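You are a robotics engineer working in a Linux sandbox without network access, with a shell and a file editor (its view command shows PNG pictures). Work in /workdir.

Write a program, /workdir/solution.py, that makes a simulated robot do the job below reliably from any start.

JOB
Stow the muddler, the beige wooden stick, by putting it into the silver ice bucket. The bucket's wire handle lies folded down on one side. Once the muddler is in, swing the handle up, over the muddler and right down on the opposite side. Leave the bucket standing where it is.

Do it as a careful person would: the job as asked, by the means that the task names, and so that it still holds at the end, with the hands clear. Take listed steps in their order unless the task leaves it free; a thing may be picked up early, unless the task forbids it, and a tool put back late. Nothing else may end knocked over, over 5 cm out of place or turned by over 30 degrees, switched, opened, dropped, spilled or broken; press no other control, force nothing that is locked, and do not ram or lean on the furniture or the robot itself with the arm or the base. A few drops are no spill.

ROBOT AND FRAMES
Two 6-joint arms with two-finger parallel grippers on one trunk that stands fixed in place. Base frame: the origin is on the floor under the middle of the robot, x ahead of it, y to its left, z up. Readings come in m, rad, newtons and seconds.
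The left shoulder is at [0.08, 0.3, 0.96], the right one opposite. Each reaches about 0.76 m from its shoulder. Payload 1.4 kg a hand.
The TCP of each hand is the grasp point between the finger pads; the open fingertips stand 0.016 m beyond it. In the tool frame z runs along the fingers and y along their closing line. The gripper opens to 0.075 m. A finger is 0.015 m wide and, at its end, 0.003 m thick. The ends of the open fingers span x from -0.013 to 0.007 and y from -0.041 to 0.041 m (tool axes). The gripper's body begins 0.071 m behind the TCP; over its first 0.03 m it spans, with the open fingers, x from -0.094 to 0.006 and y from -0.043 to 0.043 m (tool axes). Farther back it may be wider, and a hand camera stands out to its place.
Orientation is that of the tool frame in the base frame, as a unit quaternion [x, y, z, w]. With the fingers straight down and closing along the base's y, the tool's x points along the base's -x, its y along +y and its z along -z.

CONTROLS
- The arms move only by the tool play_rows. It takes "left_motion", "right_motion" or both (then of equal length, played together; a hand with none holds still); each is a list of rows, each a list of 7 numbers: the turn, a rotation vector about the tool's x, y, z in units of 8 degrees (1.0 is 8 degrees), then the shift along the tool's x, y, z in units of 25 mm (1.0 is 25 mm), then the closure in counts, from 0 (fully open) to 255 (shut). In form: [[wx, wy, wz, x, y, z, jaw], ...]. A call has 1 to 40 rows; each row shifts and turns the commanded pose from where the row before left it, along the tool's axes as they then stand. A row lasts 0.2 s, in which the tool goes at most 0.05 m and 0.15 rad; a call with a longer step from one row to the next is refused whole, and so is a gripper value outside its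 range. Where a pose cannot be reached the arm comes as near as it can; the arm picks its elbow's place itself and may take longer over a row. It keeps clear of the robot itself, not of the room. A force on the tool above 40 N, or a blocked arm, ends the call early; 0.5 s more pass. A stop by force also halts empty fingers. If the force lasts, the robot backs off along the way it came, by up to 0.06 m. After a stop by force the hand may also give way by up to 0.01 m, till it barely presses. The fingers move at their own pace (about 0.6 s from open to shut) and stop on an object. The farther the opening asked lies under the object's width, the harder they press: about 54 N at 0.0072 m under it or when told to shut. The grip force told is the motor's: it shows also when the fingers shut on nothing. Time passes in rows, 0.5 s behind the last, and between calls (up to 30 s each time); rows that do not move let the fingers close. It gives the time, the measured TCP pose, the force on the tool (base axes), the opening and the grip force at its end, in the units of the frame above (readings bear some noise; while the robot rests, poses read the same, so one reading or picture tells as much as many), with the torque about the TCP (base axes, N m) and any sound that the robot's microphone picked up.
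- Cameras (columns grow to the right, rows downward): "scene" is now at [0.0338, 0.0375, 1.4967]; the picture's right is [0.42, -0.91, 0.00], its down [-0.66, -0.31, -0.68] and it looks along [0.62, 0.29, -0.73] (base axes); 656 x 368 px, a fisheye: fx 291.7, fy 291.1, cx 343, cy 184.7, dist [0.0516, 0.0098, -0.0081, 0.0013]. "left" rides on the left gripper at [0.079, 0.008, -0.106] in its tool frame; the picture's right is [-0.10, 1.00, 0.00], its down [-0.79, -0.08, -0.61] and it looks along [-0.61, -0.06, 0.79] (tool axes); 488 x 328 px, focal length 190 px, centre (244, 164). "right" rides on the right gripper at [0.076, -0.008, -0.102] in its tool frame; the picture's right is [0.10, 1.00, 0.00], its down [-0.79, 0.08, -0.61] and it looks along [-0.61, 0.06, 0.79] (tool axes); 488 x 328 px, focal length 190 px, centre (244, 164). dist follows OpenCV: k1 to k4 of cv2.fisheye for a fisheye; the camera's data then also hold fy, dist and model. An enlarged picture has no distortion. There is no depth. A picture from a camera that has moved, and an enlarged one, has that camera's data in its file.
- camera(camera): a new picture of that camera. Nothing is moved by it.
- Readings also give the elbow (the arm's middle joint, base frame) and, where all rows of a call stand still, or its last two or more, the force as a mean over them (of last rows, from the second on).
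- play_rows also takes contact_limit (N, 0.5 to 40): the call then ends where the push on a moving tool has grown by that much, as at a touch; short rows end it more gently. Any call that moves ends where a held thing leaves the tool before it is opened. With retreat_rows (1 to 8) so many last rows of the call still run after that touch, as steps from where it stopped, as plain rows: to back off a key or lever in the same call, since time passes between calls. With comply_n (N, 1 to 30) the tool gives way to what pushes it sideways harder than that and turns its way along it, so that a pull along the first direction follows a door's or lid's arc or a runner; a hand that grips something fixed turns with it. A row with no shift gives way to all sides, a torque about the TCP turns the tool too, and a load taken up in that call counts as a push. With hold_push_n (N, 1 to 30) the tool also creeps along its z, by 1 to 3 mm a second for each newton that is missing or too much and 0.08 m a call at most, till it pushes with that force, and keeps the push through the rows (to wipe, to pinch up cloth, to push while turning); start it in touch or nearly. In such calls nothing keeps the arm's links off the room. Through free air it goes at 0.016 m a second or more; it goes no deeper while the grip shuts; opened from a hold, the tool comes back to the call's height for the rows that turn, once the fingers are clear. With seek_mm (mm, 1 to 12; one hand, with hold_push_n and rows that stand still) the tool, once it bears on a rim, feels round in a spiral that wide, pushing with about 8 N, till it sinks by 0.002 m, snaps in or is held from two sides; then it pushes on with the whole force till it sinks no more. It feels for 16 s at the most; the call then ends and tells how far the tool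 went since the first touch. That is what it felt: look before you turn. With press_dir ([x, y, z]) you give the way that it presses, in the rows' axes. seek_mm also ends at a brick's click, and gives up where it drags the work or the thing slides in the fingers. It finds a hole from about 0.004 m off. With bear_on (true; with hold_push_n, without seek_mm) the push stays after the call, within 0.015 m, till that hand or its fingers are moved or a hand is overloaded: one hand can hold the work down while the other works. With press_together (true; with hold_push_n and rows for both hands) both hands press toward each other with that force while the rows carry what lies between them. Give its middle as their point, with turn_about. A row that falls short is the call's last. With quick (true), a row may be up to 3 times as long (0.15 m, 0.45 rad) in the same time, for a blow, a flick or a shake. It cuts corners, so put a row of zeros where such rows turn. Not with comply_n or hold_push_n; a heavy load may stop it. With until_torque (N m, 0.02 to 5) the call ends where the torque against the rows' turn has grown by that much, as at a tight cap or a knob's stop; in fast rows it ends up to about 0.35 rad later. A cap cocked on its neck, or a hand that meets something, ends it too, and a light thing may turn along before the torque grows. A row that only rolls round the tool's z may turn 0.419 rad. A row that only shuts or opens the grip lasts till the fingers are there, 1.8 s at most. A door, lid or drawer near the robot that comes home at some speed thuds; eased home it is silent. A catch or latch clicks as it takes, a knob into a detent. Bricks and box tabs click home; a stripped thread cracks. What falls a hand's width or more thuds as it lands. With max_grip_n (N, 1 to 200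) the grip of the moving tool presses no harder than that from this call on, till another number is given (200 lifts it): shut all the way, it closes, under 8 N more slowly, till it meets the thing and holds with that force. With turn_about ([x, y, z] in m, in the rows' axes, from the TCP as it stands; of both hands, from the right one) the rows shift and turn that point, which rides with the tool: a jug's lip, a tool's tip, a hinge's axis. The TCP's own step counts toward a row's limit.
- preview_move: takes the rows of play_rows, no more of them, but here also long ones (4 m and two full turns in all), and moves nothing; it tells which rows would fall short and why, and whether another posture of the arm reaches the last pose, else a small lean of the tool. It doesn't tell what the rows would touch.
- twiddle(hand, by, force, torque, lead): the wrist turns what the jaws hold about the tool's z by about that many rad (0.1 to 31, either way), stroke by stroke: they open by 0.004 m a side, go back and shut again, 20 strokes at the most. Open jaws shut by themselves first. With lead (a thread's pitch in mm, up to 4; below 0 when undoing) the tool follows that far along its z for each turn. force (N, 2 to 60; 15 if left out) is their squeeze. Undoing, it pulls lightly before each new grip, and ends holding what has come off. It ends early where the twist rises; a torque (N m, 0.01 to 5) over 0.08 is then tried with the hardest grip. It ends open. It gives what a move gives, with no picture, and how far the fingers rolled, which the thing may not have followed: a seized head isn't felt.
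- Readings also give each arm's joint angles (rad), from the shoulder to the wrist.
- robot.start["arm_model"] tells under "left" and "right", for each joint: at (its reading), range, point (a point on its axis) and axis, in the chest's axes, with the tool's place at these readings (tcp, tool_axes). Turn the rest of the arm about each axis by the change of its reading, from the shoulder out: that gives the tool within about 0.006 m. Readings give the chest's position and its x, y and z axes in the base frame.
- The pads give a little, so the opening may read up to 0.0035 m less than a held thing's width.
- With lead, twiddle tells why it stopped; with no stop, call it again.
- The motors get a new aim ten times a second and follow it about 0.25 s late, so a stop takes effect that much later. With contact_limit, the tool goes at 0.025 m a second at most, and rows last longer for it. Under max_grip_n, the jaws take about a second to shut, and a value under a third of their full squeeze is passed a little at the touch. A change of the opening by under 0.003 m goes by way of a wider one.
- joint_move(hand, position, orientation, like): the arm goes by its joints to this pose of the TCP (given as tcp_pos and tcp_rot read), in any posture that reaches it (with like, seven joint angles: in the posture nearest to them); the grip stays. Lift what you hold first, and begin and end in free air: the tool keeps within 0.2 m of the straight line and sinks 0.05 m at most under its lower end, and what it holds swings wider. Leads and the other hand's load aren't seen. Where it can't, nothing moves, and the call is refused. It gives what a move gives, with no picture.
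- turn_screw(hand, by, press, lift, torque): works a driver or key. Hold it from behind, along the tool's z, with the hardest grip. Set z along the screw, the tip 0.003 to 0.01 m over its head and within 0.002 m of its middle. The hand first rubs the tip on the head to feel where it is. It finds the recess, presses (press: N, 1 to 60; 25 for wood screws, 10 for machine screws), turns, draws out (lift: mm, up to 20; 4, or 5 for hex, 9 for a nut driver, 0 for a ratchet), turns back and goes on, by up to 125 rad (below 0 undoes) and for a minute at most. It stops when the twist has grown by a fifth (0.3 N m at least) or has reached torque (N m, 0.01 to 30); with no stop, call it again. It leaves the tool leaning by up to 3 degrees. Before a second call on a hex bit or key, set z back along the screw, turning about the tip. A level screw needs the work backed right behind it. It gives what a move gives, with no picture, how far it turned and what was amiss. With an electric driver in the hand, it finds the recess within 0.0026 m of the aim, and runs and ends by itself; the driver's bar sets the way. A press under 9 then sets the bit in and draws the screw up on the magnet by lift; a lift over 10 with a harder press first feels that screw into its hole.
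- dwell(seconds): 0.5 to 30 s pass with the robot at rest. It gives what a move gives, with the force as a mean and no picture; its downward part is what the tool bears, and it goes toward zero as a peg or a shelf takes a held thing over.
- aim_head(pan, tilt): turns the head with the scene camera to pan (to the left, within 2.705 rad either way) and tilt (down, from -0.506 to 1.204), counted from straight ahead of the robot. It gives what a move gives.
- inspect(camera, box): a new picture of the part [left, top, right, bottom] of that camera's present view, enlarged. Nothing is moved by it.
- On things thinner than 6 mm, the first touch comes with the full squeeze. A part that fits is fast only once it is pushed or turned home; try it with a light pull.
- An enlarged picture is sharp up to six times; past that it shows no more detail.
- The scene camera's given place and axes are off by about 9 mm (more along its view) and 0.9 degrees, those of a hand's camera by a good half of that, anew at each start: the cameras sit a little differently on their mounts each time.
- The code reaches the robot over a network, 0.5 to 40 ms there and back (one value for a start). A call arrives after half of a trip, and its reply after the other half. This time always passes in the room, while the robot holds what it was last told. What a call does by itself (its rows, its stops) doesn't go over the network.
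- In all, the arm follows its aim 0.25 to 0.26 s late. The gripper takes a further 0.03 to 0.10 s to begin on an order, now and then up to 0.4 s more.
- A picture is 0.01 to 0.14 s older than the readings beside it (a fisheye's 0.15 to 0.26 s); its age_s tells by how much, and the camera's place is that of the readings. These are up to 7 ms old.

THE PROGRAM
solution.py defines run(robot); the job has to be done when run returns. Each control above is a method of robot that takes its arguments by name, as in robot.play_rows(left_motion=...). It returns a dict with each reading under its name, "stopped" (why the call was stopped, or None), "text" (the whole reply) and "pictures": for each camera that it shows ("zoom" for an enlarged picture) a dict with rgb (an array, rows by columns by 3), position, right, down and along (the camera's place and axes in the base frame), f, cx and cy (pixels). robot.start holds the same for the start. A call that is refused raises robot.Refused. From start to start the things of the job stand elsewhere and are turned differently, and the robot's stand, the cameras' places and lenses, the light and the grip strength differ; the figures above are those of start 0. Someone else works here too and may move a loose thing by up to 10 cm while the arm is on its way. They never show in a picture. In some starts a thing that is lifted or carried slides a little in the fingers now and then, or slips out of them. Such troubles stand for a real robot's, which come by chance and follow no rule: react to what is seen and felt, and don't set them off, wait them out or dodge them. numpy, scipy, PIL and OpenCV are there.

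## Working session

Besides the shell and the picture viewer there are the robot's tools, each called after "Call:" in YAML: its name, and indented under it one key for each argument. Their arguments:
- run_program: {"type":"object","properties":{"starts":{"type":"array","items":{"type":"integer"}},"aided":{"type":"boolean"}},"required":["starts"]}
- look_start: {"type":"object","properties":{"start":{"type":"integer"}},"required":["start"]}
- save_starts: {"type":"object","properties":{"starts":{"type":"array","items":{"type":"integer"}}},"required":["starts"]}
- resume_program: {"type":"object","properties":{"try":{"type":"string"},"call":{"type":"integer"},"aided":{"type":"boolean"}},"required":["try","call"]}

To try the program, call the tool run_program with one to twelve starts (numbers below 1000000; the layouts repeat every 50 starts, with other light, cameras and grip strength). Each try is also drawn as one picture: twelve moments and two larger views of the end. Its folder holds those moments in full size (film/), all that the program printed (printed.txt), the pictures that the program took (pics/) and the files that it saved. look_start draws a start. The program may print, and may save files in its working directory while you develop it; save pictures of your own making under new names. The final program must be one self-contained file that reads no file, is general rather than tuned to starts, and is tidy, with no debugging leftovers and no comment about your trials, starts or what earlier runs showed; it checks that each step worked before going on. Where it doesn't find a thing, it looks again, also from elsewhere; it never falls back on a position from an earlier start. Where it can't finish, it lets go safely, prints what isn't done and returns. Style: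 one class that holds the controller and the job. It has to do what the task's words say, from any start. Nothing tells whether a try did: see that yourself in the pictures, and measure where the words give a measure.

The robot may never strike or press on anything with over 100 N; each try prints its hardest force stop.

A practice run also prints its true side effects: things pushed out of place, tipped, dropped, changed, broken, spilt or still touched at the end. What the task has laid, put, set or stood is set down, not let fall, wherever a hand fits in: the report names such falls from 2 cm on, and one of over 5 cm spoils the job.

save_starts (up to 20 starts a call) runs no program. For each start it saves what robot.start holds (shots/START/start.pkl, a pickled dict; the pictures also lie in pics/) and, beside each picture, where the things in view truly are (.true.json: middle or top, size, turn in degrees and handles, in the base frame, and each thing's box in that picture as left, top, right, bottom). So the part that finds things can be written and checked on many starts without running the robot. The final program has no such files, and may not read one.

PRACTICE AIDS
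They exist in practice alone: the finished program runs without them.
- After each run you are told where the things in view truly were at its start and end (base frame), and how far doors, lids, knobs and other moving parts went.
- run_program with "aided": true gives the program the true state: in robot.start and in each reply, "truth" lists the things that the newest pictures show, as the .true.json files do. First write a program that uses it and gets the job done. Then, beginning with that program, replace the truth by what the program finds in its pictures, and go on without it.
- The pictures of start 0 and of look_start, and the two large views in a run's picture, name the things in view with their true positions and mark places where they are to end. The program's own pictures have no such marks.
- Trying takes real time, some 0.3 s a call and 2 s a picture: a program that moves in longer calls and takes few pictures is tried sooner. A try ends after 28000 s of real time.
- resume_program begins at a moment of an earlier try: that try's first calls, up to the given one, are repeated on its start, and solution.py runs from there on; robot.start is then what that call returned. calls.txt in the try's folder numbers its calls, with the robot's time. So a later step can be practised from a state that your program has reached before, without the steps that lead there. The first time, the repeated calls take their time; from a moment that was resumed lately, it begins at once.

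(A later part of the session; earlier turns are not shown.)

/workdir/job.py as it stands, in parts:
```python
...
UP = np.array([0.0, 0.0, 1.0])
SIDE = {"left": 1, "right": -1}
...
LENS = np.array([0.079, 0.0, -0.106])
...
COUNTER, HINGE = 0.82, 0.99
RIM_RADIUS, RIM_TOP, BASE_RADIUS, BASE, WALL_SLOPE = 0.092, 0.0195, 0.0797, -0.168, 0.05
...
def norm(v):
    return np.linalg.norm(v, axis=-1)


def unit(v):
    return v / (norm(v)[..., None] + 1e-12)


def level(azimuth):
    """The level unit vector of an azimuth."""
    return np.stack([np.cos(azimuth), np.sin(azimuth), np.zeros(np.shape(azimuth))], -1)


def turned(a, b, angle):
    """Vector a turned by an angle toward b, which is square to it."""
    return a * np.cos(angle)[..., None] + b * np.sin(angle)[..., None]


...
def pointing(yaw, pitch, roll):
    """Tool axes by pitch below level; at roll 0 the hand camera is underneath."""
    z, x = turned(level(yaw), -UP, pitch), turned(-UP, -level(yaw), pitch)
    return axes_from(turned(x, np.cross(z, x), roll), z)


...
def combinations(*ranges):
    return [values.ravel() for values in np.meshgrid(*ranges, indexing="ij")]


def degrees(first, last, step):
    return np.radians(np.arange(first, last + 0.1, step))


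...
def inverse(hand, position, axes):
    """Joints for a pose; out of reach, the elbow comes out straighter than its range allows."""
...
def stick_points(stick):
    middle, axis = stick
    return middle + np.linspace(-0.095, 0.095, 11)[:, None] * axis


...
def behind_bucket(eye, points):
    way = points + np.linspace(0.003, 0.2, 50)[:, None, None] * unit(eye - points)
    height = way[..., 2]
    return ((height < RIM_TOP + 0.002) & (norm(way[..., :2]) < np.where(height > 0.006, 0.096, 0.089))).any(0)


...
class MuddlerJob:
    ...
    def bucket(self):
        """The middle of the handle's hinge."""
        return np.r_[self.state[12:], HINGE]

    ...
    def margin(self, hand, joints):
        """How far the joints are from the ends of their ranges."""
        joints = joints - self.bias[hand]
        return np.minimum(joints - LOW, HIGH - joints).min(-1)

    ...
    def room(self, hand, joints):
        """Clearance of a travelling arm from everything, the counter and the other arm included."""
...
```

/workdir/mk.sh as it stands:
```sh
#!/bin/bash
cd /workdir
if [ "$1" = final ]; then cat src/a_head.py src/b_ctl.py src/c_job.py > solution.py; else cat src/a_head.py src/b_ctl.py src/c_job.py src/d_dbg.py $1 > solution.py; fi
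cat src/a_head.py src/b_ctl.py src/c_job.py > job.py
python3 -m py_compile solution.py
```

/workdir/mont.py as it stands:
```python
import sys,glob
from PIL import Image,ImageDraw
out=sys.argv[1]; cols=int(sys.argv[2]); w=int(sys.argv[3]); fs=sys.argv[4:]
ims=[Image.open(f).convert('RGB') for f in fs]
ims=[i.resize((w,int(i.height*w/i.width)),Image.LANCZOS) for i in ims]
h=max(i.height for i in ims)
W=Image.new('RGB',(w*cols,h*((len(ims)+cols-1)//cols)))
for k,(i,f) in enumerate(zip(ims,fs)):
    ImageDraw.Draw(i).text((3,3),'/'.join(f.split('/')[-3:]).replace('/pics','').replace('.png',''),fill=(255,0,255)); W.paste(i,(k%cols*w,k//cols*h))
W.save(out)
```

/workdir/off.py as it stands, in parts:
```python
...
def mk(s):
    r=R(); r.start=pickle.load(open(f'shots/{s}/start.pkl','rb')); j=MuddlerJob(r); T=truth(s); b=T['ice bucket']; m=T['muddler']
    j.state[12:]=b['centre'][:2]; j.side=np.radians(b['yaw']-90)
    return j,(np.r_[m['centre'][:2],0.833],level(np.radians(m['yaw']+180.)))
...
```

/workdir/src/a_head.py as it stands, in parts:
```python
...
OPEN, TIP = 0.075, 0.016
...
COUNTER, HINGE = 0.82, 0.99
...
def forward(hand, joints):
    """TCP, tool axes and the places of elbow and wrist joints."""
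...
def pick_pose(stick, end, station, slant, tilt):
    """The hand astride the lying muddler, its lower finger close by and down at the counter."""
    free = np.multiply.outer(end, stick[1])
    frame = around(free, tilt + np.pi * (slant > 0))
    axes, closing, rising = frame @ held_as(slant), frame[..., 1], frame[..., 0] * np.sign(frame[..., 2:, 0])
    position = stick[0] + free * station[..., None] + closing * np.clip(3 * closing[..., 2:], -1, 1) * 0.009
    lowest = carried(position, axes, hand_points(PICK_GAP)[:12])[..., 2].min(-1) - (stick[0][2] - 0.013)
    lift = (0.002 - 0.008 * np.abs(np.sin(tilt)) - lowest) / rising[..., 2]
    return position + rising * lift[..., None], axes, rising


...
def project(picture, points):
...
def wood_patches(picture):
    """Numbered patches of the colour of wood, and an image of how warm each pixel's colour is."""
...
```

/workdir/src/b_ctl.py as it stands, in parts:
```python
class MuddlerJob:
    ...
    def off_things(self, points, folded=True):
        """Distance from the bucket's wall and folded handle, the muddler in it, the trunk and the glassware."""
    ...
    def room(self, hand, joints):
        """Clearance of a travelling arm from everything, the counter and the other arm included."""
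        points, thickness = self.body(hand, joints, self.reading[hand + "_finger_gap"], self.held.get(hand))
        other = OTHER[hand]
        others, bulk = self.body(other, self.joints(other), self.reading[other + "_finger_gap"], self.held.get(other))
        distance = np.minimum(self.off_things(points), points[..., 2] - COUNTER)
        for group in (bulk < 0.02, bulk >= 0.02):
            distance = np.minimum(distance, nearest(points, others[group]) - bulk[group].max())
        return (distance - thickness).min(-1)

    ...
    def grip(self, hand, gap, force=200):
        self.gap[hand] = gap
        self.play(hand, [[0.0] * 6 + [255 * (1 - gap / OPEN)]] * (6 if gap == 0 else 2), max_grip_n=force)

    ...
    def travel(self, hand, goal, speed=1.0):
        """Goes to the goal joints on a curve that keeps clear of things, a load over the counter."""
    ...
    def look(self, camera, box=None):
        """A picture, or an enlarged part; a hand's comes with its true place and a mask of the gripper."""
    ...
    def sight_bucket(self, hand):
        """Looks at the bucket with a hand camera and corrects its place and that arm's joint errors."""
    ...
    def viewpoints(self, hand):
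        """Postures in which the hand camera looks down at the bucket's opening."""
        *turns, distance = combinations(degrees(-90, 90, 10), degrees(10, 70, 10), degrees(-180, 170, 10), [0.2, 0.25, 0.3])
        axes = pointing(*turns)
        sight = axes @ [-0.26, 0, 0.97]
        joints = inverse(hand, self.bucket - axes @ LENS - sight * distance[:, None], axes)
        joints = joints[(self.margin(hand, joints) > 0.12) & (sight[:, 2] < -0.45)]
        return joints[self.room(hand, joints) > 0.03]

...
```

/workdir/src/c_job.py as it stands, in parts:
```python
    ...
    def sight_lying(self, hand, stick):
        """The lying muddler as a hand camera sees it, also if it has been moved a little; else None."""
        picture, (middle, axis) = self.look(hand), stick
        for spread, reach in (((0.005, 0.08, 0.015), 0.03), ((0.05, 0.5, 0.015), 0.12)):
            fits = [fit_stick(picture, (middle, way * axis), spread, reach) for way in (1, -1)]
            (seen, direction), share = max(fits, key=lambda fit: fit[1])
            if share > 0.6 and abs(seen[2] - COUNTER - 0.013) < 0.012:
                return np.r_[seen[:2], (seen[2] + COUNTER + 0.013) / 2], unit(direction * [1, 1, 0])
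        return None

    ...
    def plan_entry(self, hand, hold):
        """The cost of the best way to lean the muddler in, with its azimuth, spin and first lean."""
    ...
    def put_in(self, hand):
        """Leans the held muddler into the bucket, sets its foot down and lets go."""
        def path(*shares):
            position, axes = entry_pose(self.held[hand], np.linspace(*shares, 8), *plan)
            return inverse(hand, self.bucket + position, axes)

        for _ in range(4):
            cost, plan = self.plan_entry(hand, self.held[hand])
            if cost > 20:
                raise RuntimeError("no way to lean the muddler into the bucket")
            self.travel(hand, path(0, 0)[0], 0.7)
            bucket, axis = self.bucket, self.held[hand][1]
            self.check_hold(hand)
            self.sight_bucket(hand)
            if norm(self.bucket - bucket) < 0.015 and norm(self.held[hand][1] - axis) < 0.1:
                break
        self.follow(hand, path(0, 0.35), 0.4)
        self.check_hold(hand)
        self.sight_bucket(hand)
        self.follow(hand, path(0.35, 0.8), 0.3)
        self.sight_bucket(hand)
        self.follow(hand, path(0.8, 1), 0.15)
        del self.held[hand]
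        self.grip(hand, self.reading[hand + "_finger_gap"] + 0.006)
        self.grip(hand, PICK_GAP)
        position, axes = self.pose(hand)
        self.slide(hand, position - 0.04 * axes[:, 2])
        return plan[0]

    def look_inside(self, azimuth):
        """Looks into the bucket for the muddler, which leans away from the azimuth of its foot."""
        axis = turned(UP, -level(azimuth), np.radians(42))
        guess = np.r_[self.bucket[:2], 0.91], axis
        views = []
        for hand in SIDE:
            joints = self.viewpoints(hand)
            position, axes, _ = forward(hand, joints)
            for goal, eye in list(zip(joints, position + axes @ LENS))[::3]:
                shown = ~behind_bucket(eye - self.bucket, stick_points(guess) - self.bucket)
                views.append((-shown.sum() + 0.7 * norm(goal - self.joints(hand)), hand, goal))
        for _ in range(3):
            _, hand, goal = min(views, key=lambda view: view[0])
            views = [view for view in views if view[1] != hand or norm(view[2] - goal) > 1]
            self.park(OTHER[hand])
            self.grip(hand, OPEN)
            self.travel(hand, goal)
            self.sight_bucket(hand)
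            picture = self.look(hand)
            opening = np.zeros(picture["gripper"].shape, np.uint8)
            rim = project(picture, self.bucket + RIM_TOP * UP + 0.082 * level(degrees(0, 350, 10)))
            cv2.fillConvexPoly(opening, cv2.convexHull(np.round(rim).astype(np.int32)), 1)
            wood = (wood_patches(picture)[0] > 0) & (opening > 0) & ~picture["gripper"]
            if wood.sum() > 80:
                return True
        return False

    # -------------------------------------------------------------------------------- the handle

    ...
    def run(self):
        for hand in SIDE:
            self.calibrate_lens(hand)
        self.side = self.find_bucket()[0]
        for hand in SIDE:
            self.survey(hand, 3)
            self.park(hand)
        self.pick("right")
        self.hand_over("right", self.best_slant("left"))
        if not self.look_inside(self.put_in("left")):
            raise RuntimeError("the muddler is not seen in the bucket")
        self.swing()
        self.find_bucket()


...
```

```bash
cd /workdir && sed -n '/> put_in/,$p' runs/017_start0/log.txt | cut -c1-250; grep -v "follow\|plan_entry" runs/017_start1/log.txt | cut -c1-250
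```

```text
 - calibrate_lens #3 None [ 0.0034  0.001  -0.0008] 0.1s
 - calibrate_lens #6 None [ 0.006  -0.0039  0.004 ] 0.1s
 - find_bucket #9 (-2.9845, 0.8649) ('B [0.6138 0.1071] true ([0.605, 0.106, 0.915], -177.0, 0, 93.0) side False bias ', [0.85]) 0.6s
 > survey (left, 3) call 9 t 7.2
   - sight_bucket #11 True ('B [0.606  0.1059] true ([0.605, 0.106, 0.915], -177.0, 0, 93.0) side -171 bias [ 0.1  0.6  0.4  1.4  0.8 -0.4]', [0.88]) 0.1s
   - sight_bucket #14 True ('B [0.597  0.1052] true ([0.605, 0.106, 0.915], -177.0, 0, 93.0) side -171 bias [0.1 0.3 0.1 3.1 0.1 2.1]', [0.98]) 0.1s
   - sight_bucket #17 True ('B [0.5974 0.1053] true ([0.605, 0.106, 0.915], -177.0, 0, 93.0) side -171 bias [-0.   0.2  0.1  3.   0.2  2.6]', [0.94]) 0.1s
 < survey #17   2.8s
 > survey (right, 3) call 18 t 50.5
   - sight_bucket #20 True ('B [0.5995 0.1095] true ([0.605, 0.106, 0.915], -177.0, 0, 93.0) side -171 bias [ 0.4 -0.6 -0.1  1.3  0.9 -0.6]', [0.78]) 0.1s
   - sight_bucket #23 True ('B [0.6018 0.1153] true ([0.605, 0.106, 0.915], -177.0, 0, 93.0) side -171 bias [ 0.2 -0.5  0.6  0.   1.9 -0.3]', [0.93]) 0.1s
   - sight_bucket #25 True ('B [0.6024 0.1165] true ([0.605, 0.106, 0.915], -177.0, 0, 93.0) side -171 bias [ 0.5 -0.4  0.5 -0.1  1.8 -0.1]', [0.99]) 0.1s
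 < survey #25   2.0s
 > pick (right) call 26 t 81.6
   - find_muddler #30 ([ 0.6091 -0.1224  0.833 ], [-0.9965  0.0835 -0.    ]) ('true', ([0.594, -0.121, 0.834], -5.0, 0), [0.96, 0.57]) 0.2s
   - plan_pick #30 (0.2888, (-1, -0.0200, -0.9599, 0.0000))  0.0s
   - grip #31 None ('right', (0.048,), 0.0482, 0.0, 'F', [2.8, -0.4, 0.4]) 0.0s
   - sight_lying #33 ([ 0.605  -0.1094  0.8304], [-0.9981  0.062  -0.    ]) ('true', ([0.594, -0.121, 0.834], -5.0, 0), [0.98, 0.74]) 0.1s
   - sight_lying #35 ([ 0.5962 -0.1091  0.8317], [-0.9981  0.0612 -0.    ]) ('true', ([0.594, -0.121, 0.834], -5.0, 0), [0.92, 0.47]) 0.1s
   - sight_lying #37 ([ 0.5898 -0.1088  0.8326], [-0.998   0.0628 -0.    ]) ('true', ([0.594, -0.121, 0.834], -5.0, 0), [0.85, 0.37]) 0.1s
   - grip #39 None ('right', (0,), 0.0169, 55.0, 'F', [-2.3, -1.1, 0.2]) 0.0s
   - sight_stick #41 ([ 0.5849 -0.1076  0.8727], [-0.998   0.0597  0.0191]) ('true', ([0.589, -0.119, 0.873], -5.0, 4), [0.85]) 0.1s
   - check_hold #41 None ([-0.0078  0.0001  0.0122], [ 0.8203  0.0025 -0.5719]) 0.1s
 < pick #41   0.8s
 - best_slant #41 0.4363  1.4s
 > hand_over (right, 0.4363) call 41 t 101.2
   - plan_handover #41 ([ 0.1789  0.5807  1.351   0.1403  1.0366 -1.2125], -1, -2.0166)  3.1s
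   - sight_stick #44 ([ 0.6068 -0.0607  1.0363], [ 0.3226 -0.8509 -0.4146]) ('true', ([0.606, -0.074, 1.039], 110.0, 55), [0.71]) 0.1s
   - check_hold #44 None ([-0.0061 -0.0004  0.0147], [ 0.8086 -0.0115 -0.5882]) 0.1s
   - grip #45 None ('left', (0.048,), 0.0483, 0.1, 'F', [3.1, 1.1, 2.0]) 0.0s
   - sight_stick #47 ([ 0.6121 -0.0685  1.0366], [ 0.3274 -0.8389 -0.4347]) ('true', ([0.606, -0.074, 1.038], 110.0, 55), [0.87]) 0.1s
   - sight_stick #49 ([ 0.6107 -0.0664  1.0368], [ 0.3312 -0.8364 -0.4368]) ('true', ([0.606, -0.074, 1.038], 110.0, 55), [0.85]) 0.1s
   - sight_stick #51 ([ 0.6103 -0.0656  1.0382], [ 0.3366 -0.8344 -0.4364]) ('true', ([0.606, -0.074, 1.038], 110.0, 55), [0.85]) 0.1s
   - grip #52 None ('left', (0,), 0.0239, 54.6, 'F', [-2.9, 0.8, 0.1]) 0.0s
   - grip #53 None ('right', (0.048,), 0.048, 0.1, 'F', [0.4, 0.8, 0.5]) 0.0s
   - sight_stick #56 ([ 0.6105 -0.0678  1.0377], [ 0.2789 -0.8681 -0.4106]) ('true', ([0.607, -0.075, 1.038], 110.0, 55), [0.99]) 0.1s
   - check_hold #56 None ([ 0.0361 -0.0018  0.0729], [ 0.4809 -0.0021  0.8768]) 0.1s
 < hand_over #56   6.9s
 > put_in (left) call 56 t 146.9
   - sight_stick #59 ([0.5099 0.1047 1.1137], [ 0.5542  0.103  -0.826 ]) ('true', ([0.507, 0.096, 1.11], -172.0, 124), [0.98]) 0.1s
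   - check_hold #59 None ([ 0.0376 -0.0008  0.072 ], [ 0.4649 -0.002   0.8854]) 0.1s
   - sight_bucket #60 True ('B [0.6021 0.1168] true ([0.605, 0.106, 0.915], -177.0, 0, 93.0) side -171 bias [ 1.2  0.4 -0.   3.1  0.2  2.3]', [0.93]) 0.1s
   - sight_stick #62 ([0.5507 0.11   1.0566], [ 0.4785  0.0846 -0.874 ]) ('true', ([0.546, 0.097, 1.055], -173.0, 120), [0.96]) 0.1s
   - check_hold #62 None ([ 0.0366 -0.0011  0.0728], [ 0.4743 -0.001   0.8804]) 0.1s
   - sight_bucket #63 True ('B [0.602  0.1169] true ([0.605, 0.106, 0.915], -177.0, 0, 93.0) side -171 bias [1.1 0.3 0.  3.2 0.1 2.1]', [0.91]) 0.1s
   - sight_bucket #65 True ('B [0.602  0.1169] true ([0.605, 0.106, 0.915], -177.0, 0, 93.0) side -171 bias [ 1.1  0.4 -0.1  3.1  0.2  2. ]', [0.85]) 0.1s
   - grip #67 None ('left', (0.029900000000000003,), 0.03, 0.1, 'F', [-4.9, 2.3, -1.7]) 0.0s
   - grip #68 None ('left', (0.048,), 0.048, 0.0, 'F', [-1.8, 0.6, -0.3]) 0.0s
 < put_in #69 0.1571  1.7s
 > look_inside (0.1571) call 69 t 175.3
   - grip #71 None ('left', (0.075,), 0.075, 0.0, 'F', [-1.3, 1.3, -1.9]) 0.0s
   - sight_bucket #73 True ('B [0.6019 0.117 ] true ([0.605, 0.106, 0.915], -177.0, 0, 93.0) side -171 bias [ 1.2  0.4 -0.1  3.2  0.2  1.9]', [1.0]) 0.1s
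   - grip #76 None ('left', (0.075,), 0.075, 0.0, 'F', [-1.0, 0.9, -2.2]) 0.0s
   - sight_bucket #78 True ('B [0.602 0.117] true ([0.605, 0.106, 0.915], -177.0, 0, 93.0) side -171 bias [1.1 0.3 0.  3.1 0.2 2. ]', [1.0]) 0.1s
   - grip #81 None ('left', (0.075,), 0.075, 0.0, 'F', [1.2, -1.5, 0.3]) 0.0s
   - sight_bucket #83 True ('B [0.6019 0.117 ] true ([0.605, 0.106, 0.915], -177.0, 0, 93.0) side -171 bias [1.1 0.3 0.1 3.1 0.1 1.8]', [0.92]) 0.1s
 < look_inside #84 False  2.7s
 Traceback (most recent call last):
  File "solution.py", line 1181, in run
    try: job.run()
         ~~~~~~~^^
  File "solution.py", line 1091, in run
    raise RuntimeError("the muddler is not seen in the bucket")
RuntimeError: the muddler is not seen in the bucket

 END t 195.4 calls 84
```

```bash
cd /workdir && sed -n '/> pick/,$p' runs/017_start0/log.txt | cut -c1-220 | head -18; python3 mont.py o.png 3 488 $(ls runs/017_start1/pics/*left.png | tail -6 | sed -n '1p;3p;5p') $(ls runs/017_start0/pics/*right.png | tail -3) $(ls runs/017_start1/pics/*right.png | tail -5 | head -3)
```

```text
 > pick (right) call 24 t 70.9
   . follow right #25 [ 0.44 -0.43  1.  ] err [ 0.6  0.3 -2.5] F [-1.9, 0.9, -1.8] gap 0.075
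   - find_muddler #28 ([ 0.556  -0.1981  0.833 ], [ 0.0978 -0.9952  0.    ]) ('true', ([0.555, -0.191, 0.834], 97.0, 0), [0.66, 0.97]) 0.2s
   - plan_pick #28 (0.4607, (-1, -0.0200, 1.3963, -0.0873))  0.2s
   - grip #29 None ('right', (0.048,), 0.0481, 0.1, 'F', [-0.3, -0.2, -1.1]) 0.0s
   . follow right #30 [ 0.555 -0.218  0.89 ] err [-0.4  0.1  4.1] F [-4.7, -0.7, 0.3] gap 0.0481
   - sight_lying #31 ([ 0.5606 -0.1999  0.8294], [ 0.1143 -0.9934  0.    ]) ('true', ([0.555, -0.191, 0.834], 97.0, 0), [0.95, 0.72]) 0.1s
   . follow right #32 [ 0.562 -0.22   0.864] err [ 3.4 -0.6  2.3] F [-6.4, 0.1, -0.9] gap 0.0481
   - sight_lying #33 ([ 0.5621 -0.2041  0.8277], [ 0.1111 -0.9938  0.    ]) ('true', ([0.555, -0.191, 0.834], 97.0, 0), [0.94, 0.78]) 0.1s
   . follow right #34 [ 0.566 -0.224  0.835] err [ 2.  -1.2  3. ] F [-1.1, 0.6, 1.9] gap 0.0481
   - sight_lying #35 ([ 0.5618 -0.2055  0.8275], [ 0.111  -0.9938 -0.    ]) ('true', ([0.555, -0.191, 0.834], 97.0, 0), [0.97, 0.96]) 0.1s
   . follow right #36 [ 0.563 -0.224  0.835] err [ 4.  -0.   2.7] F [-2.8, -0.4, 0.8] gap 0.029
   - grip #37 None ('right', (0,), 0.0176, 54.4, 'F', [-0.3, 0.2, 0.0]) 0.0s
   !! 38 play_rows stopped in row 12 (right hand): the held thing left the tool; the commanded pose is now the measured one []
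 Traceback (most recent call last):
  File "solution.py", line 1181, in run
    try: job.run()
         ~~~~~~~^^
```

View /workdir/o.png

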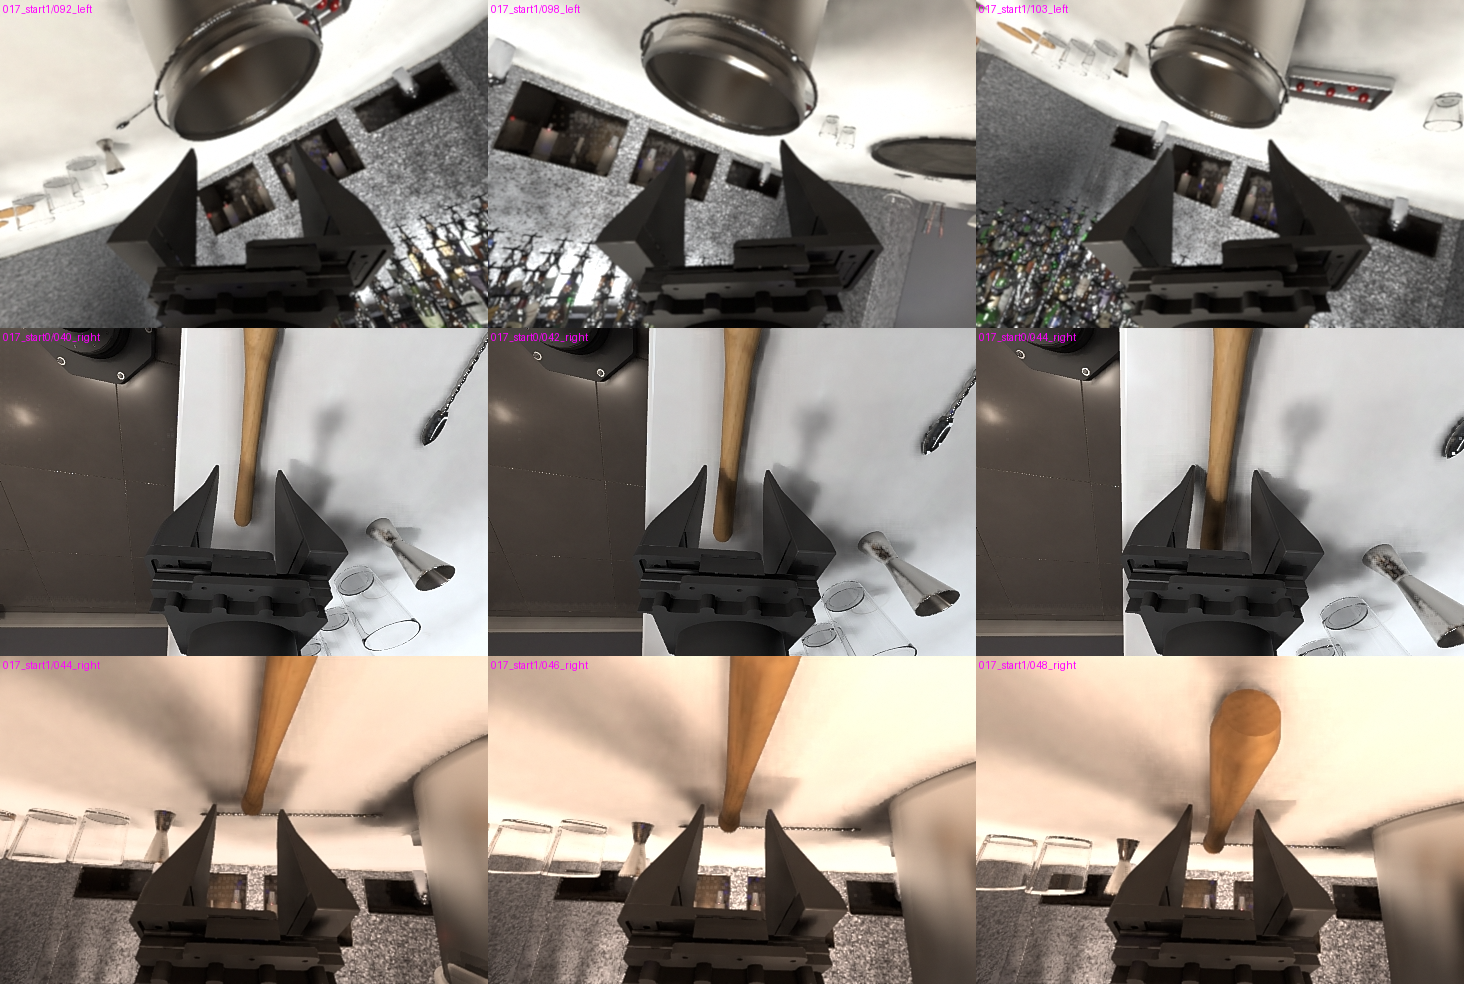

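```bash
cd /workdir && cat > t.py <<'EOF'
from off import *
for s in (0,1,2,6,7,9,14,16,26,31,34):
  j,_=mk(s); a=np.array([np.sin(.44),0,np.cos(.44)]); c,p=j.plan_entry('left',(a*0.08,a))
  axis = turned(UP, -level(p[0]), np.radians(42)); pts=stick_points((np.r_[j.bucket[:2],0.903],axis))
  out=[]
  for hand in SIDE:
    t=time.time()
    yaw,pitch,roll,aside,dist=combinations(degrees(-90,90,15),degrees(10,80,10),degrees(-180,165,15),[-0.8,-0.4,0,0.4,0.8],[0.2,0.25,0.3])
    axes=pointing(yaw,pitch,roll); sight=np.einsum('nij,nj->ni',axes,unit(np.stack([-0.26+0*aside,aside,1+0*aside],1)))
    eye=j.bucket-sight*dist[:,None]
    q=inverse(hand,eye-axes@LENS,axes); ok=(j.margin(hand,q)>0.1)&(sight[:,2]<-0.45); q,eye,sight,aside=q[ok],eye[ok],sight[ok],aside[ok]
    ok=j.room(hand,q)>0.03; q,eye,sight,aside=q[ok],eye[ok],sight[ok],aside[ok]
    n=np.array([(~behind_bucket(e-j.bucket,pts-j.bucket)).sum() for e in eye]); b=n.argmax()
    out.append((hand,len(q),np.bincount(n,minlength=12).tolist(),round(np.degrees(np.arcsin(-sight[b,2]))),float(aside[b]),round(time.time()-t,1)))
  print(s,j.bucket[:2],round(np.degrees(p[0])%360),*out)
EOF
time python3 t.py
```

```text
0 [0.579 0.13 ] 340 ('left', 1619, [1619, 0, 0, 0, 0, 0, 0, 0, 0, 0, 0, 0], 42, 0.8, 2.4) ('right', 548, [548, 0, 0, 0, 0, 0, 0, 0, 0, 0, 0, 0], 37, -0.8, 0.2)
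1 [0.605 0.106] 3 ('left', 1452, [1452, 0, 0, 0, 0, 0, 0, 0, 0, 0, 0, 0], 36, -0.8, 0.4) ('right', 564, [564, 0, 0, 0, 0, 0, 0, 0, 0, 0, 0, 0], 34, -0.8, 0.2)
2 [0.495 0.022] 318 ('left', 1231, [1231, 0, 0, 0, 0, 0, 0, 0, 0, 0, 0, 0], 42, 0.8, 0.8) ('right', 1105, [1105, 0, 0, 0, 0, 0, 0, 0, 0, 0, 0, 0], 28, 0.8, 1.2)
6 [0.578 0.186] 349 ('left', 1750, [1750, 0, 0, 0, 0, 0, 0, 0, 0, 0, 0, 0], 34, 0.8, 0.7) ('right', 282, [282, 0, 0, 0, 0, 0, 0, 0, 0, 0, 0, 0], 37, -0.8, 0.1)
7 [ 0.579 -0.057] 354 ('left', 863, [863, 0, 0, 0, 0, 0, 0, 0, 0, 0, 0, 0], 42, -0.8, 0.5) ('right', 1407, [1407, 0, 0, 0, 0, 0, 0, 0, 0, 0, 0, 0], 36, -0.8, 0.7)
9 [0.584 0.076] 345 ('left', 1435, [1435, 0, 0, 0, 0, 0, 0, 0, 0, 0, 0, 0], 37, -0.8, 0.4) ('right', 765, [765, 0, 0, 0, 0, 0, 0, 0, 0, 0, 0, 0], 40, -0.8, 0.2)
14 [0.615 0.03 ] 345 ('left', 1103, [1103, 0, 0, 0, 0, 0, 0, 0, 0, 0, 0, 0], 37, -0.8, 0.7) ('right', 865, [865, 0, 0, 0, 0, 0, 0, 0, 0, 0, 0, 0], 34, -0.8, 0.2)
16 [0.591 0.211] 18 ('left', 1788, [1788, 0, 0, 0, 0, 0, 0, 0, 0, 0, 0, 0], 37, -0.8, 1.5) ('right', 198, [198, 0, 0, 0, 0, 0, 0, 0, 0, 0, 0, 0], 30, -0.8, 0.1)
26 [0.635 0.019] 3 ('left', 938, [938, 0, 0, 0, 0, 0, 0, 0, 0, 0, 0, 0], 29, -0.8, 0.2) ('right', 791, [791, 0, 0, 0, 0, 0, 0, 0, 0, 0, 0, 0], 28, -0.4, 0.2)
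31 [0.652 0.087] 332 ('left', 1061, [1061, 0, 0, 0, 0, 0, 0, 0, 0, 0, 0, 0], 36, -0.8, 0.2) ('right', 407, [407, 0, 0, 0, 0, 0, 0, 0, 0, 0, 0, 0], 34, -0.8, 0.1)
34 [0.64  0.205] 12 ('left', 1483, [1483, 0, 0, 0, 0, 0, 0, 0, 0, 0, 0, 0], 29, -0.8, 0.3) ('right', 113, [113, 0, 0, 0, 0, 0, 0, 0, 0, 0, 0, 0], 31, -0.8, 0.1)
real	0m13.674s
user	0m7.109s
sys	0m6.661s
```

```bash
cd /workdir && cat > t.py <<'EOF'
from off import *
for s in (0,1,2,6,7,9,14,16,26,31,34):
  j,_=mk(s); a=np.array([np.sin(.44),0,np.cos(.44)]); c,p=j.plan_entry('left',(a*0.08,a))
  axis = turned(UP, -level(p[0]), np.radians(42)); pts=stick_points((np.r_[0,0,0.903-HINGE],axis))
  out=[]
  for hand in SIDE:
    t=time.time()
    yaw,pitch,roll,aside,dist=combinations(degrees(-90,90,15),degrees(10,80,10),degrees(-180,165,15),[-0.8,-0.4,0,0.4,0.8],[0.15,0.2,0.25,0.3])
    axes=pointing(yaw,pitch,roll); sight=np.einsum('nij,nj->ni',axes,unit(np.stack([-0.26+0*aside,aside,1+0*aside],1)))
    eye=-sight*dist[:,None]
    q=inverse(hand,j.bucket+eye-axes@LENS,axes); ok=(j.margin(hand,q)>0.1)&(sight[:,2]<-0.45); q,eye,sight,aside,dist=q[ok],eye[ok],sight[ok],aside[ok],dist[ok]
    ok=j.room(hand,q)>0.03; q,eye,sight,aside,dist=q[ok],eye[ok],sight[ok],aside[ok],dist[ok]
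    d=eye[:,None]-pts; cr=pts+d*(RIM_TOP-pts[:,2:])/d[...,2:]; n=(norm(cr[...,:2])<0.083).sum(1); b=n.argmax()
    out.append((hand,len(q),np.bincount(n,minlength=12).tolist(),round(np.degrees(np.arcsin(-sight[b,2]))),float(aside[b]),float(dist[b]),int(n[aside==0].max())))
  print(s,j.bucket[:2],round(np.degrees(p[0])%360),*out)
EOF
time python3 t.py
```

```text
0 [0.579 0.13 ] 340 ('left', 1832, [731, 7, 21, 19, 25, 35, 22, 40, 35, 58, 98, 741], 42, 0.8, 0.2, 11) ('right', 563, [167, 15, 33, 43, 37, 35, 25, 21, 21, 16, 22, 128], 43, -0.8, 0.25, 11)
1 [0.605 0.106] 3 ('left', 1590, [667, 12, 22, 19, 25, 38, 22, 30, 43, 60, 78, 574], 43, -0.8, 0.25, 11) ('right', 577, [272, 10, 13, 11, 16, 22, 9, 15, 13, 22, 25, 149], 42, -0.8, 0.2, 11)
2 [0.495 0.022] 318 ('left', 1534, [482, 6, 13, 17, 21, 31, 19, 40, 36, 50, 85, 734], 42, 0.8, 0.2, 11) ('right', 1331, [68, 31, 82, 122, 140, 131, 94, 77, 76, 57, 57, 396], 47, 0.8, 0.2, 11)
6 [0.578 0.186] 349 ('left', 2011, [733, 13, 21, 20, 31, 38, 26, 43, 41, 70, 107, 868], 34, 0.8, 0.15, 11) ('right', 285, [101, 11, 22, 18, 15, 19, 12, 12, 5, 12, 10, 48], 47, -0.8, 0.2, 11)
7 [ 0.579 -0.057] 354 ('left', 915, [409, 8, 18, 22, 11, 22, 13, 22, 25, 28, 57, 280], 50, -0.8, 0.15, 11) ('right', 1560, [600, 12, 29, 30, 34, 39, 33, 37, 38, 50, 89, 569], 50, -0.8, 0.25, 11)
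9 [0.584 0.076] 345 ('left', 1599, [663, 9, 12, 22, 22, 29, 17, 39, 38, 52, 88, 608], 50, -0.8, 0.25, 11) ('right', 804, [282, 21, 33, 41, 33, 33, 23, 33, 27, 31, 32, 215], 46, -0.8, 0.25, 11)
14 [0.615 0.03 ] 345 ('left', 1164, [561, 4, 9, 12, 12, 25, 10, 25, 28, 40, 73, 365], 47, -0.8, 0.2, 11) ('right', 898, [346, 21, 28, 35, 28, 34, 24, 32, 27, 32, 41, 250], 46, -0.8, 0.25, 11)
16 [0.591 0.211] 18 ('left', 2025, [749, 16, 32, 37, 39, 47, 37, 45, 46, 70, 95, 812], 43, -0.8, 0.25, 11) ('right', 198, [117, 3, 2, 3, 4, 7, 4, 4, 6, 3, 10, 35], 50, -0.8, 0.2, 10)
26 [0.635 0.019] 3 ('left', 980, [450, 8, 19, 19, 14, 30, 16, 22, 27, 40, 48, 287], 46, -0.8, 0.25, 11) ('right', 819, [407, 12, 10, 14, 13, 20, 10, 16, 18, 29, 46, 224], 49, -0.4, 0.25, 11)
31 [0.652 0.087] 332 ('left', 1113, [559, 4, 9, 8, 12, 21, 8, 26, 27, 40, 72, 327], 50, -0.8, 0.15, 11) ('right', 412, [148, 17, 24, 29, 30, 23, 17, 17, 14, 11, 15, 67], 47, -0.8, 0.2, 11)
34 [0.64  0.205] 12 ('left', 1593, [711, 13, 18, 16, 27, 31, 20, 31, 36, 60, 93, 537], 45, -0.8, 0.3, 11) ('right', 113, [81, 1, 2, 0, 1, 1, 3, 1, 1, 2, 6, 14], 50, -0.8, 0.2, 6)
real	0m14.977s
user	0m6.590s
sys	0m8.554s
```

```bash
cd /workdir && python3 - <<'EOF'
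s=open('src/a_head.py').read()
s=s.replace("lift = (0.002 - 0.008 * np.abs(np.sin(tilt)) - lowest)","lift = (-0.003 - 0.004 * np.abs(np.sin(tilt)) - lowest)")
open('src/a_head.py','w').write(s)
s=open('src/b_ctl.py').read()
s=s.replace("distance = np.minimum(self.off_things(points), points[..., 2] - COUNTER)\n        for group","distance = np.minimum(self.off_things(points), points[..., 2] - COUNTER - 0.015)\n        for group")
s=s.replace("degrees(10, 70, 10), degrees(-180, 170, 10), [0.2, 0.25, 0.3])","degrees(10, 80, 10), degrees(-180, 170, 10), [0.2, 0.25, 0.3])")
open('src/b_ctl.py','w').write(s)
s=open('src/c_job.py').read()
s=s.replace("((0.005, 0.08, 0.015), 0.03)","((0.012, 0.08, 0.015), 0.03)")
s=s.replace('''abs(seen[2] - COUNTER - 0.013) < 0.012:
                return np.r_[seen[:2], (seen[2] + COUNTER + 0.013) / 2], unit(direction * [1, 1, 0])''','''abs(seen[2] - COUNTER - 0.013) < 0.02:
                return seen, unit(direction * [1, 1, 0])''')
old=s[s.index('    def look_inside'):s.index('    # -------------------------------------------------------------------------------- the handle')]
new='''    def look_inside(self, hand):
        """Looks down into the bucket, from up to three places, and tells whether the muddler is there."""
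        self.grip(hand, OPEN)
        joints = self.viewpoints(hand)
        position, axes, _ = forward(hand, joints)
        steepness = unit(position + axes @ LENS - self.bucket)[:, 2]
        cost = norm(joints - self.joints(hand)) - 20 * np.minimum(steepness, 0.96)
        for _ in range(3):
            goal = joints[cost.argmin()]
            cost += 3 * (norm(joints - goal) < 0.8)
            self.travel(hand, goal)
            self.sight_bucket(hand)
            picture = self.look(hand)
            opening = np.zeros(picture["gripper"].shape, np.uint8)
            rim = project(picture, self.bucket + RIM_TOP * UP + 0.082 * level(degrees(0, 350, 10)))
            cv2.fillConvexPoly(opening, cv2.convexHull(np.round(rim).astype(np.int32)), 1)
            if np.sum((wood_patches(picture)[0] > 0) & (opening > 0) & ~picture["gripper"]) > 150:
                return True
        return False

'''
s=s.replace(old,new)
s=s.replace('''        return plan[0]

''','''
''')
s=s.replace('''        if not self.look_inside(self.put_in("left")):''','''        self.put_in("left")
        if not self.look_inside("left"):''')
open('src/c_job.py','w').write(s)
EOF
./mk.sh
```

```text
(no output)
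```

Call:
run_program:
  starts: [0,1]
  aided: true

```text
start 0: the program ran to its end; ended at 278 s after 103 calls; force stops 0; side effects: none; picture: runs/018_start0/film.png
truly, at the start (base frame, m): muddler middle [0.555, -0.191, 0.834], turned 97.0 degrees; ice bucket middle [0.579, 0.13, 0.915], turned -50.0 degrees; ice bucket handle middle [0.53, 0.09, 0.987], turned to 93.0 degrees (shut 93.0, open -93.0); jigger middle [0.78, -0.285, 0.864], turned -90.0 degrees; top tool unit drawer middle [0.73, -0.172, 0.692], slid to 0.0 (shut 0.0, open 0.475); garnish dish middle [0.795, 0.28, 0.835], turned -88.0 degrees; tumbler middle [0.795, -0.4, 0.866], turned -90.0 degrees; shot glass middle [0.785, 0.48, 0.85], turned -90.0 degrees; bar spoon middle [0.755, -0.014, 0.824], turned -88.0 degrees
truly, at the end (base frame, m): muddler middle [0.579, 0.134, 0.904], turned -22.0 degrees; ice bucket middle [0.584, 0.134, 0.915], turned -50.0 degrees; ice bucket handle middle [0.632, 0.176, 0.987], turned to -93.0 degrees (shut 93.0, open -93.0); tumbler middle [0.795, -0.4, 0.866], turned -90.0 degrees; ice cube middle [0.639, 0.147, 0.836], turned 6.0 degrees; shot glass middle [0.785, 0.48, 0.85], turned -90.0 degrees; jigger middle [0.78, -0.285, 0.864], turned -90.0 degrees; cocktail cherry middle [0.779, 0.316, 0.833], turned -40.0 degrees; tumbler middle [0.807, -0.52, 0.866], turned -90.0 degrees; shot glass middle [0.785, 0.56, 0.85], turned -90.0 degrees; cocktail cherry middle [0.811, 0.35, 0.833], turned -90.0 degrees; garnish dish middle [0.795, 0.28, 0.835], turned -88.0 degrees; tumbler middle [0.795, -0.64, 0.866], turned -90.0 degrees
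truly, parts that move: ice bucket handle turns from 93 (shut) to -93 (open) degrees: 93 at the start, -93 to 93 on the way, -93 at the end; top tool unit drawer slides from 0 (shut) to 475 (open) mm: 0 at the start, 0 to 0 on the way, 0 at the end; second tool unit drawer slides from 0 (shut) to 475 (open) mm: 0 at the start, 0 to 0 on the way, 0 at the end; third tool unit drawer slides from 0 (shut) to 475 (open) mm: 0 at the start, 0 to 0 on the way, 0 at the end

start 1: the program ran to its end; ended at 336 s after 143 calls; force stops 0; side effects: none; picture: runs/018_start1/film.png
truly, at the start (base frame, m): muddler middle [0.594, -0.121, 0.834], turned -5.0 degrees; ice bucket middle [0.605, 0.106, 0.915], turned -87.0 degrees; ice bucket handle middle [0.541, 0.104, 0.987], turned to 93.0 degrees (shut 93.0, open -93.0); cocktail cherry middle [0.779, 0.316, 0.833], turned -40.0 degrees; jigger middle [0.78, -0.285, 0.864], turned -90.0 degrees; garnish dish middle [0.795, 0.28, 0.835], turned -88.0 degrees; top tool unit drawer middle [0.73, -0.172, 0.692], slid to 0.0 (shut 0.0, open 0.475); tumbler middle [0.795, -0.4, 0.866], turned -90.0 degrees; bar spoon middle [0.755, -0.072, 0.824], turned -88.0 degrees; cocktail cherry middle [0.811, 0.35, 0.833], turned -90.0 degrees; shot glass middle [0.785, 0.48, 0.85], turned -90.0 degrees
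truly, at the end (base frame, m): muddler middle [0.619, 0.109, 0.903], turned -177.0 degrees; ice bucket middle [0.621, 0.108, 0.915], turned -89.0 degrees; ice bucket handle middle [0.685, 0.111, 0.987], turned to -93.0 degrees (shut 93.0, open -93.0); shot glass middle [0.785, 0.48, 0.85], turned -90.0 degrees; cocktail cherry middle [0.779, 0.316, 0.833], turned -40.0 degrees; tumbler middle [0.795, -0.4, 0.866], turned -90.0 degrees; shot glass middle [0.785, 0.56, 0.85], turned -90.0 degrees; cocktail cherry middle [0.811, 0.35, 0.833], turned -90.0 degrees; jigger middle [0.78, -0.285, 0.864], turned -90.0 degrees; garnish dish middle [0.795, 0.28, 0.835], turned -88.0 degrees; tumbler middle [0.807, -0.52, 0.866], turned -90.0 degrees; cocktail cherry middle [0.811, 0.282, 0.833], turned 10.0 degrees; tumbler middle [0.795, -0.64, 0.866], turned -90.0 degrees
truly, parts that move: ice bucket handle turns from 93 (shut) to -93 (open) degrees: 93 at the start, -93 to 93 on the way, -93 at the end; top tool unit drawer slides from 0 (shut) to 475 (open) mm: 0 at the start, 0 to 0 on the way, 0 at the end; second tool unit drawer slides from 0 (shut) to 475 (open) mm: 0 at the start, 0 to 0 on the way, 0 at the end; third tool unit drawer slides from 0 (shut) to 475 (open) mm: 0 at the start, 0 to 0 on the way, 0 at the end
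```

```bash
cd /workdir && for s in 0 1; do grep "sight_lying\|check_hold" runs/018_start$s/log.txt | cut -c1-150 | head -4; sed -n '/> look_inside/,$p' runs/018_start$s/log.txt | cut -c1-230; done
```

```text
   - sight_lying #31 None ('true', ([0.589, -0.243, 0.834], 98.0, 0), [0.35, 0.34, 0.34, 0.34]) 0.2s
   - sight_lying #39 ([ 0.5955 -0.2562  0.8247], [ 0.1175 -0.9931  0.    ]) ('true', ([0.589, -0.243, 0.834], 98.0, 0), [0.96, 0.61]) 0.1s
   - sight_lying #41 ([ 0.5956 -0.2584  0.8258], [ 0.1151 -0.9933 -0.    ]) ('true', ([0.589, -0.243, 0.834], 98.0, 0), [0.98, 0.61]) 0.1s
   - sight_lying #43 ([ 0.5952 -0.2585  0.8262], [ 0.1146 -0.9934 -0.    ]) ('true', ([0.589, -0.243, 0.834], 98.0, 0), [1.0, 0.63]) 0.1s
 > look_inside (left) call 78 t 206.7
   - grip #79 None ('left', (0.075,), 0.0746, 0.1, 'F', [3.7, -2.0, 0.3]) 0.0s
   . follow left #81 [0.541 0.177 1.103] err [-0.4 -0.4 -2.1] F [-3.7, -0.6, -2.0] gap 0.0746
   - sight_bucket #82 True ('B [0.5941 0.1207] true ([0.578, 0.13, 0.915], -140.0, 0, 93.0) side -142 bias [-0.8 -0.5  0.1 -3.5 -0.1 -2.1]', [0.93]) 0.1s
 < look_inside #83 True  2.1s
 > swing () call 83 t 219.0
   course 5.5 left -45.0 1 -68.0 [ 30  30  20  20  10   0   0 -10 -30 -40 -50 -50 -50 -50 -50 -50] [ 0  0  0  0  0  0  0  0  0 12 24 36 48 48 48 48]
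   course 3.3 left -30.0 1 -68.0 [  40   40   30   20   10    0  -10  -30  -50  -60  -70  -90 -100 -110 -120 -130] [ 0  0  0  0  0  0  0  0  0 12 24 24 24 24 24 24]
   course 2.4 left -15.0 1 -68.0 [  30   30   20   10   10    0  -10  -30  -50  -60  -80 -100 -110 -120 -130 -140] [ 0  0  0  0 12 12 12 12 12 24 24 24 24 24 24 24]
   . follow right #84 [ 0.44 -0.43  1.  ] err [-1.8 -1.8  2.2] F [-1.8, 0.5, -2.0] gap 0.0483
   - grip #85 None ('left', (0.06,), 0.0596, 0.0, 'F', [-2.9, 0.6, -2.8]) 0.0s
   . follow left #87 [0.468 0.066 1.047] err [-0.6 -0.7 -3.2] F [1.0, 0.0, -1.1] gap 0.0596
   - sight_bucket #88 True ('B [0.5946 0.1203] true ([0.578, 0.13, 0.915], -140.0, 0, 93.0) side -142 bias [-1.  -0.5  0.1 -3.7  0.1 -2.3]', [0.89]) 0.1s
   . follow left #89 [0.478 0.07  0.997] err [-1.4 -1.   1.4] F [-1.4, 0.5, 1.3] gap 0.0596
   - sight_bucket #90 True ('B [0.5949 0.1201] true ([0.578, 0.13, 0.915], -140.0, 0, 93.0) side -142 bias [-1.1 -0.4 -0.  -3.8  0.2 -2.3]', [0.79]) 0.1s
   . follow left #91 [0.494 0.076 0.997] err [ 0.1 -1.3  1.8] F [-3.0, 1.2, 0.1] gap 0.0596
   - sight_bucket #92 True ('B [0.595 0.12 ] true ([0.578, 0.13, 0.915], -140.0, 0, 93.0) side -142 bias [-1.2 -0.3 -0.  -3.9  0.3 -2.3]', [0.8]) 0.2s
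   . follow left #93 [0.506 0.081 0.997] err [-1.4 -0.4  1.6] F [-5.1, 3.6, 0.0] gap 0.0596
   . follow left #95 [0.519 0.1   1.057] err [-1.2 -1.9 -5.9] F [3.4, -2.3, 0.3] gap 0.0153
   - grip #96 None ('left', (0, 2), 0.0039, 6.4, 'F', [-0.3, 1.7, 0.0]) 0.0s
   . follow left #97 [0.647 0.199 1.026] err [-0.1  4.7  5.8] F [-2.4, 0.5, 0.8] gap 0.0048
   - grip #98 None ('left', (0.012,), 0.0119, 0.7, 'F', [-6.1, 2.6, 0.4]) 0.0s
   . follow left #99 [0.62  0.19  1.037] err [ 0.7  0.1 -4.1] F [5.0, -1.5, -0.6] gap 0.0119
   . follow left #100 [0.44 0.43 1.  ] err [-0.8 -0.2 -2.5] F [-1.4, -2.2, -2.2] gap 0.0119
 < swing #100   4.5s
 - find_bucket #103 (0.7590, 0.9020) ('B [0.595 0.12 ] true ([0.584, 0.134, 0.915], -140.0, 0, -93.0) side -142 bias ', [0.86]) 0.4s
 END t 277.2 calls 103
   - sight_lying #33 None ('true', ([0.598, -0.171, 0.833], -7.0, 90), [0.0, 0.0, 0.41, 0.25]) 0.2s
   - sight_lying #41 None ('true', ([0.598, -0.171, 0.833], -7.0, 90), [0.35, 0.52, 0.38, 0.52]) 0.2s
   - sight_lying #49 None ('true', ([0.598, -0.171, 0.833], -7.0, 90), [0.23, 0.5, 0.22, 0.51]) 0.2s
   - sight_lying #57 None ('true', ([0.598, -0.171, 0.833], -7.0, 90), [0.36, 0.22, 0.39, 0.22]) 0.2s
 > look_inside (left) call 119 t 265.2
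   - grip #120 None ('left', (0.075,), 0.0747, 0.0, 'F', [2.7, -0.7, -1.2]) 0.0s
   . follow left #121 [0.548 0.175 1.103] err [-0.4 -0.3 -1.6] F [1.9, -0.3, -0.4] gap 0.0747
   - sight_bucket #122 True ('B [0.6025 0.1182] true ([0.605, 0.106, 0.915], -177.0, 0, 93.0) side -176 bias [ 1.4  0.4 -0.   3.3  0.4  1.8]', [0.89]) 0.1s
 < look_inside #123 True  1.9s
 > swing () call 123 t 275.5
   course 6.5 left -45.0 1 -68.0 [ 30  30  20  10   0 -10 -10 -20 -40 -50 -60 -70 -70 -60 -60 -50] [ 0  0  0  0  0  0  0  0  0 12 24 36 48 60 60 60]
   course 3.3 left -30.0 1 -68.0 [  30   30   20   10    0  -10  -10  -30  -50  -70  -80  -90 -100 -110 -120 -130] [ 0  0  0  0  0  0  0  0  0  0 12 24 24 24 24 24]
   course 2.0 left -15.0 1 -68.0 [  40   40   30   20   10    0  -10  -30  -50  -70  -90 -100 -110 -120 -130 -140] [ 0  0  0  0  0  0  0  0  0  0  0 12 12 12 12 12]
   course 1.8 left 0.0 1 -68.0 [  40   40   30   20   10    0    0  -20  -40  -60  -80 -100 -110 -120 -130 -140] [ 0  0  0  0  0  0 12 12 12 12 12 12 12 12 12 12]
   . follow right #124 [ 0.44 -0.43  1.  ] err [ 0.6 -0.3 -1.3] F [2.1, -1.0, 1.0] gap 0.0481
   - grip #125 None ('left', (0.06,), 0.0596, 0.0, 'F', [5.0, -0.2, 3.0]) 0.0s
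   . follow left #127 [0.47  0.108 1.046] err [-0.3 -0.4 -4. ] F [1.9, -1.6, 0.3] gap 0.0596
   - sight_bucket #128 True ('B [0.6024 0.1182] true ([0.605, 0.106, 0.915], -177.0, 0, 93.0) side -176 bias [ 1.5  0.6 -0.1  3.3 -0.   1.6]', [0.89]) 0.2s
   . follow left #129 [0.48  0.109 0.996] err [ 0.  -0.1 -0.7] F [-0.6, -0.4, 2.0] gap 0.0596
   - sight_bucket #130 True ('B [0.6024 0.1182] true ([0.605, 0.106, 0.915], -177.0, 0, 93.0) side -176 bias [ 1.5  0.8 -0.4  3.4 -0.2  1.7]', [0.8]) 0.1s
   . follow left #131 [0.498 0.11  0.996] err [-0.5  0.  -1.5] F [-4.2, 2.0, -2.1] gap 0.0596
   - sight_bucket #132 True ('B [0.6024 0.1182] true ([0.605, 0.106, 0.915], -177.0, 0, 93.0) side -176 bias [ 1.4  0.9 -0.5  3.4 -0.3  1.6]', [0.7]) 0.1s
   . follow left #133 [0.51  0.111 0.996] err [-0.5 -0.3 -0.6] F [-4.0, 2.9, -0.6] gap 0.0596
   . follow left #135 [0.527 0.117 1.06 ] err [-0.5 -0.2 -9.3] F [1.1, -0.7, -1.0] gap 0.0147
   - grip #136 None ('left', (0, 2), 0.004, 6.2, 'F', [1.5, -0.8, -0.3]) 0.0s
   . follow left #137 [0.694 0.129 1.028] err [ 1.4 -0.9 11.6] F [-1.2, 0.1, 2.1] gap 0.0053
   - grip #138 None ('left', (0.012,), 0.0126, 0.2, 'F', [0.3, -0.2, 1.1]) 0.0s
   . follow left #139 [0.667 0.133 1.041] err [ 0.4 -0.7 -8.6] F [5.9, -2.4, 0.7] gap 0.0125
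   . follow left #140 [0.44 0.43 1.  ] err [ 0.6  0.4 -1.8] F [4.0, 1.7, 1.2] gap 0.0125
 < swing #140   4.4s
 - find_bucket #143 (0.1047, 0.9255) ('B [0.6024 0.1182] true ([0.621, 0.108, 0.915], -179.0, 0, -93.0) side -176 bias ', [0.85]) 0.5s
 END t 335.4 calls 143
```

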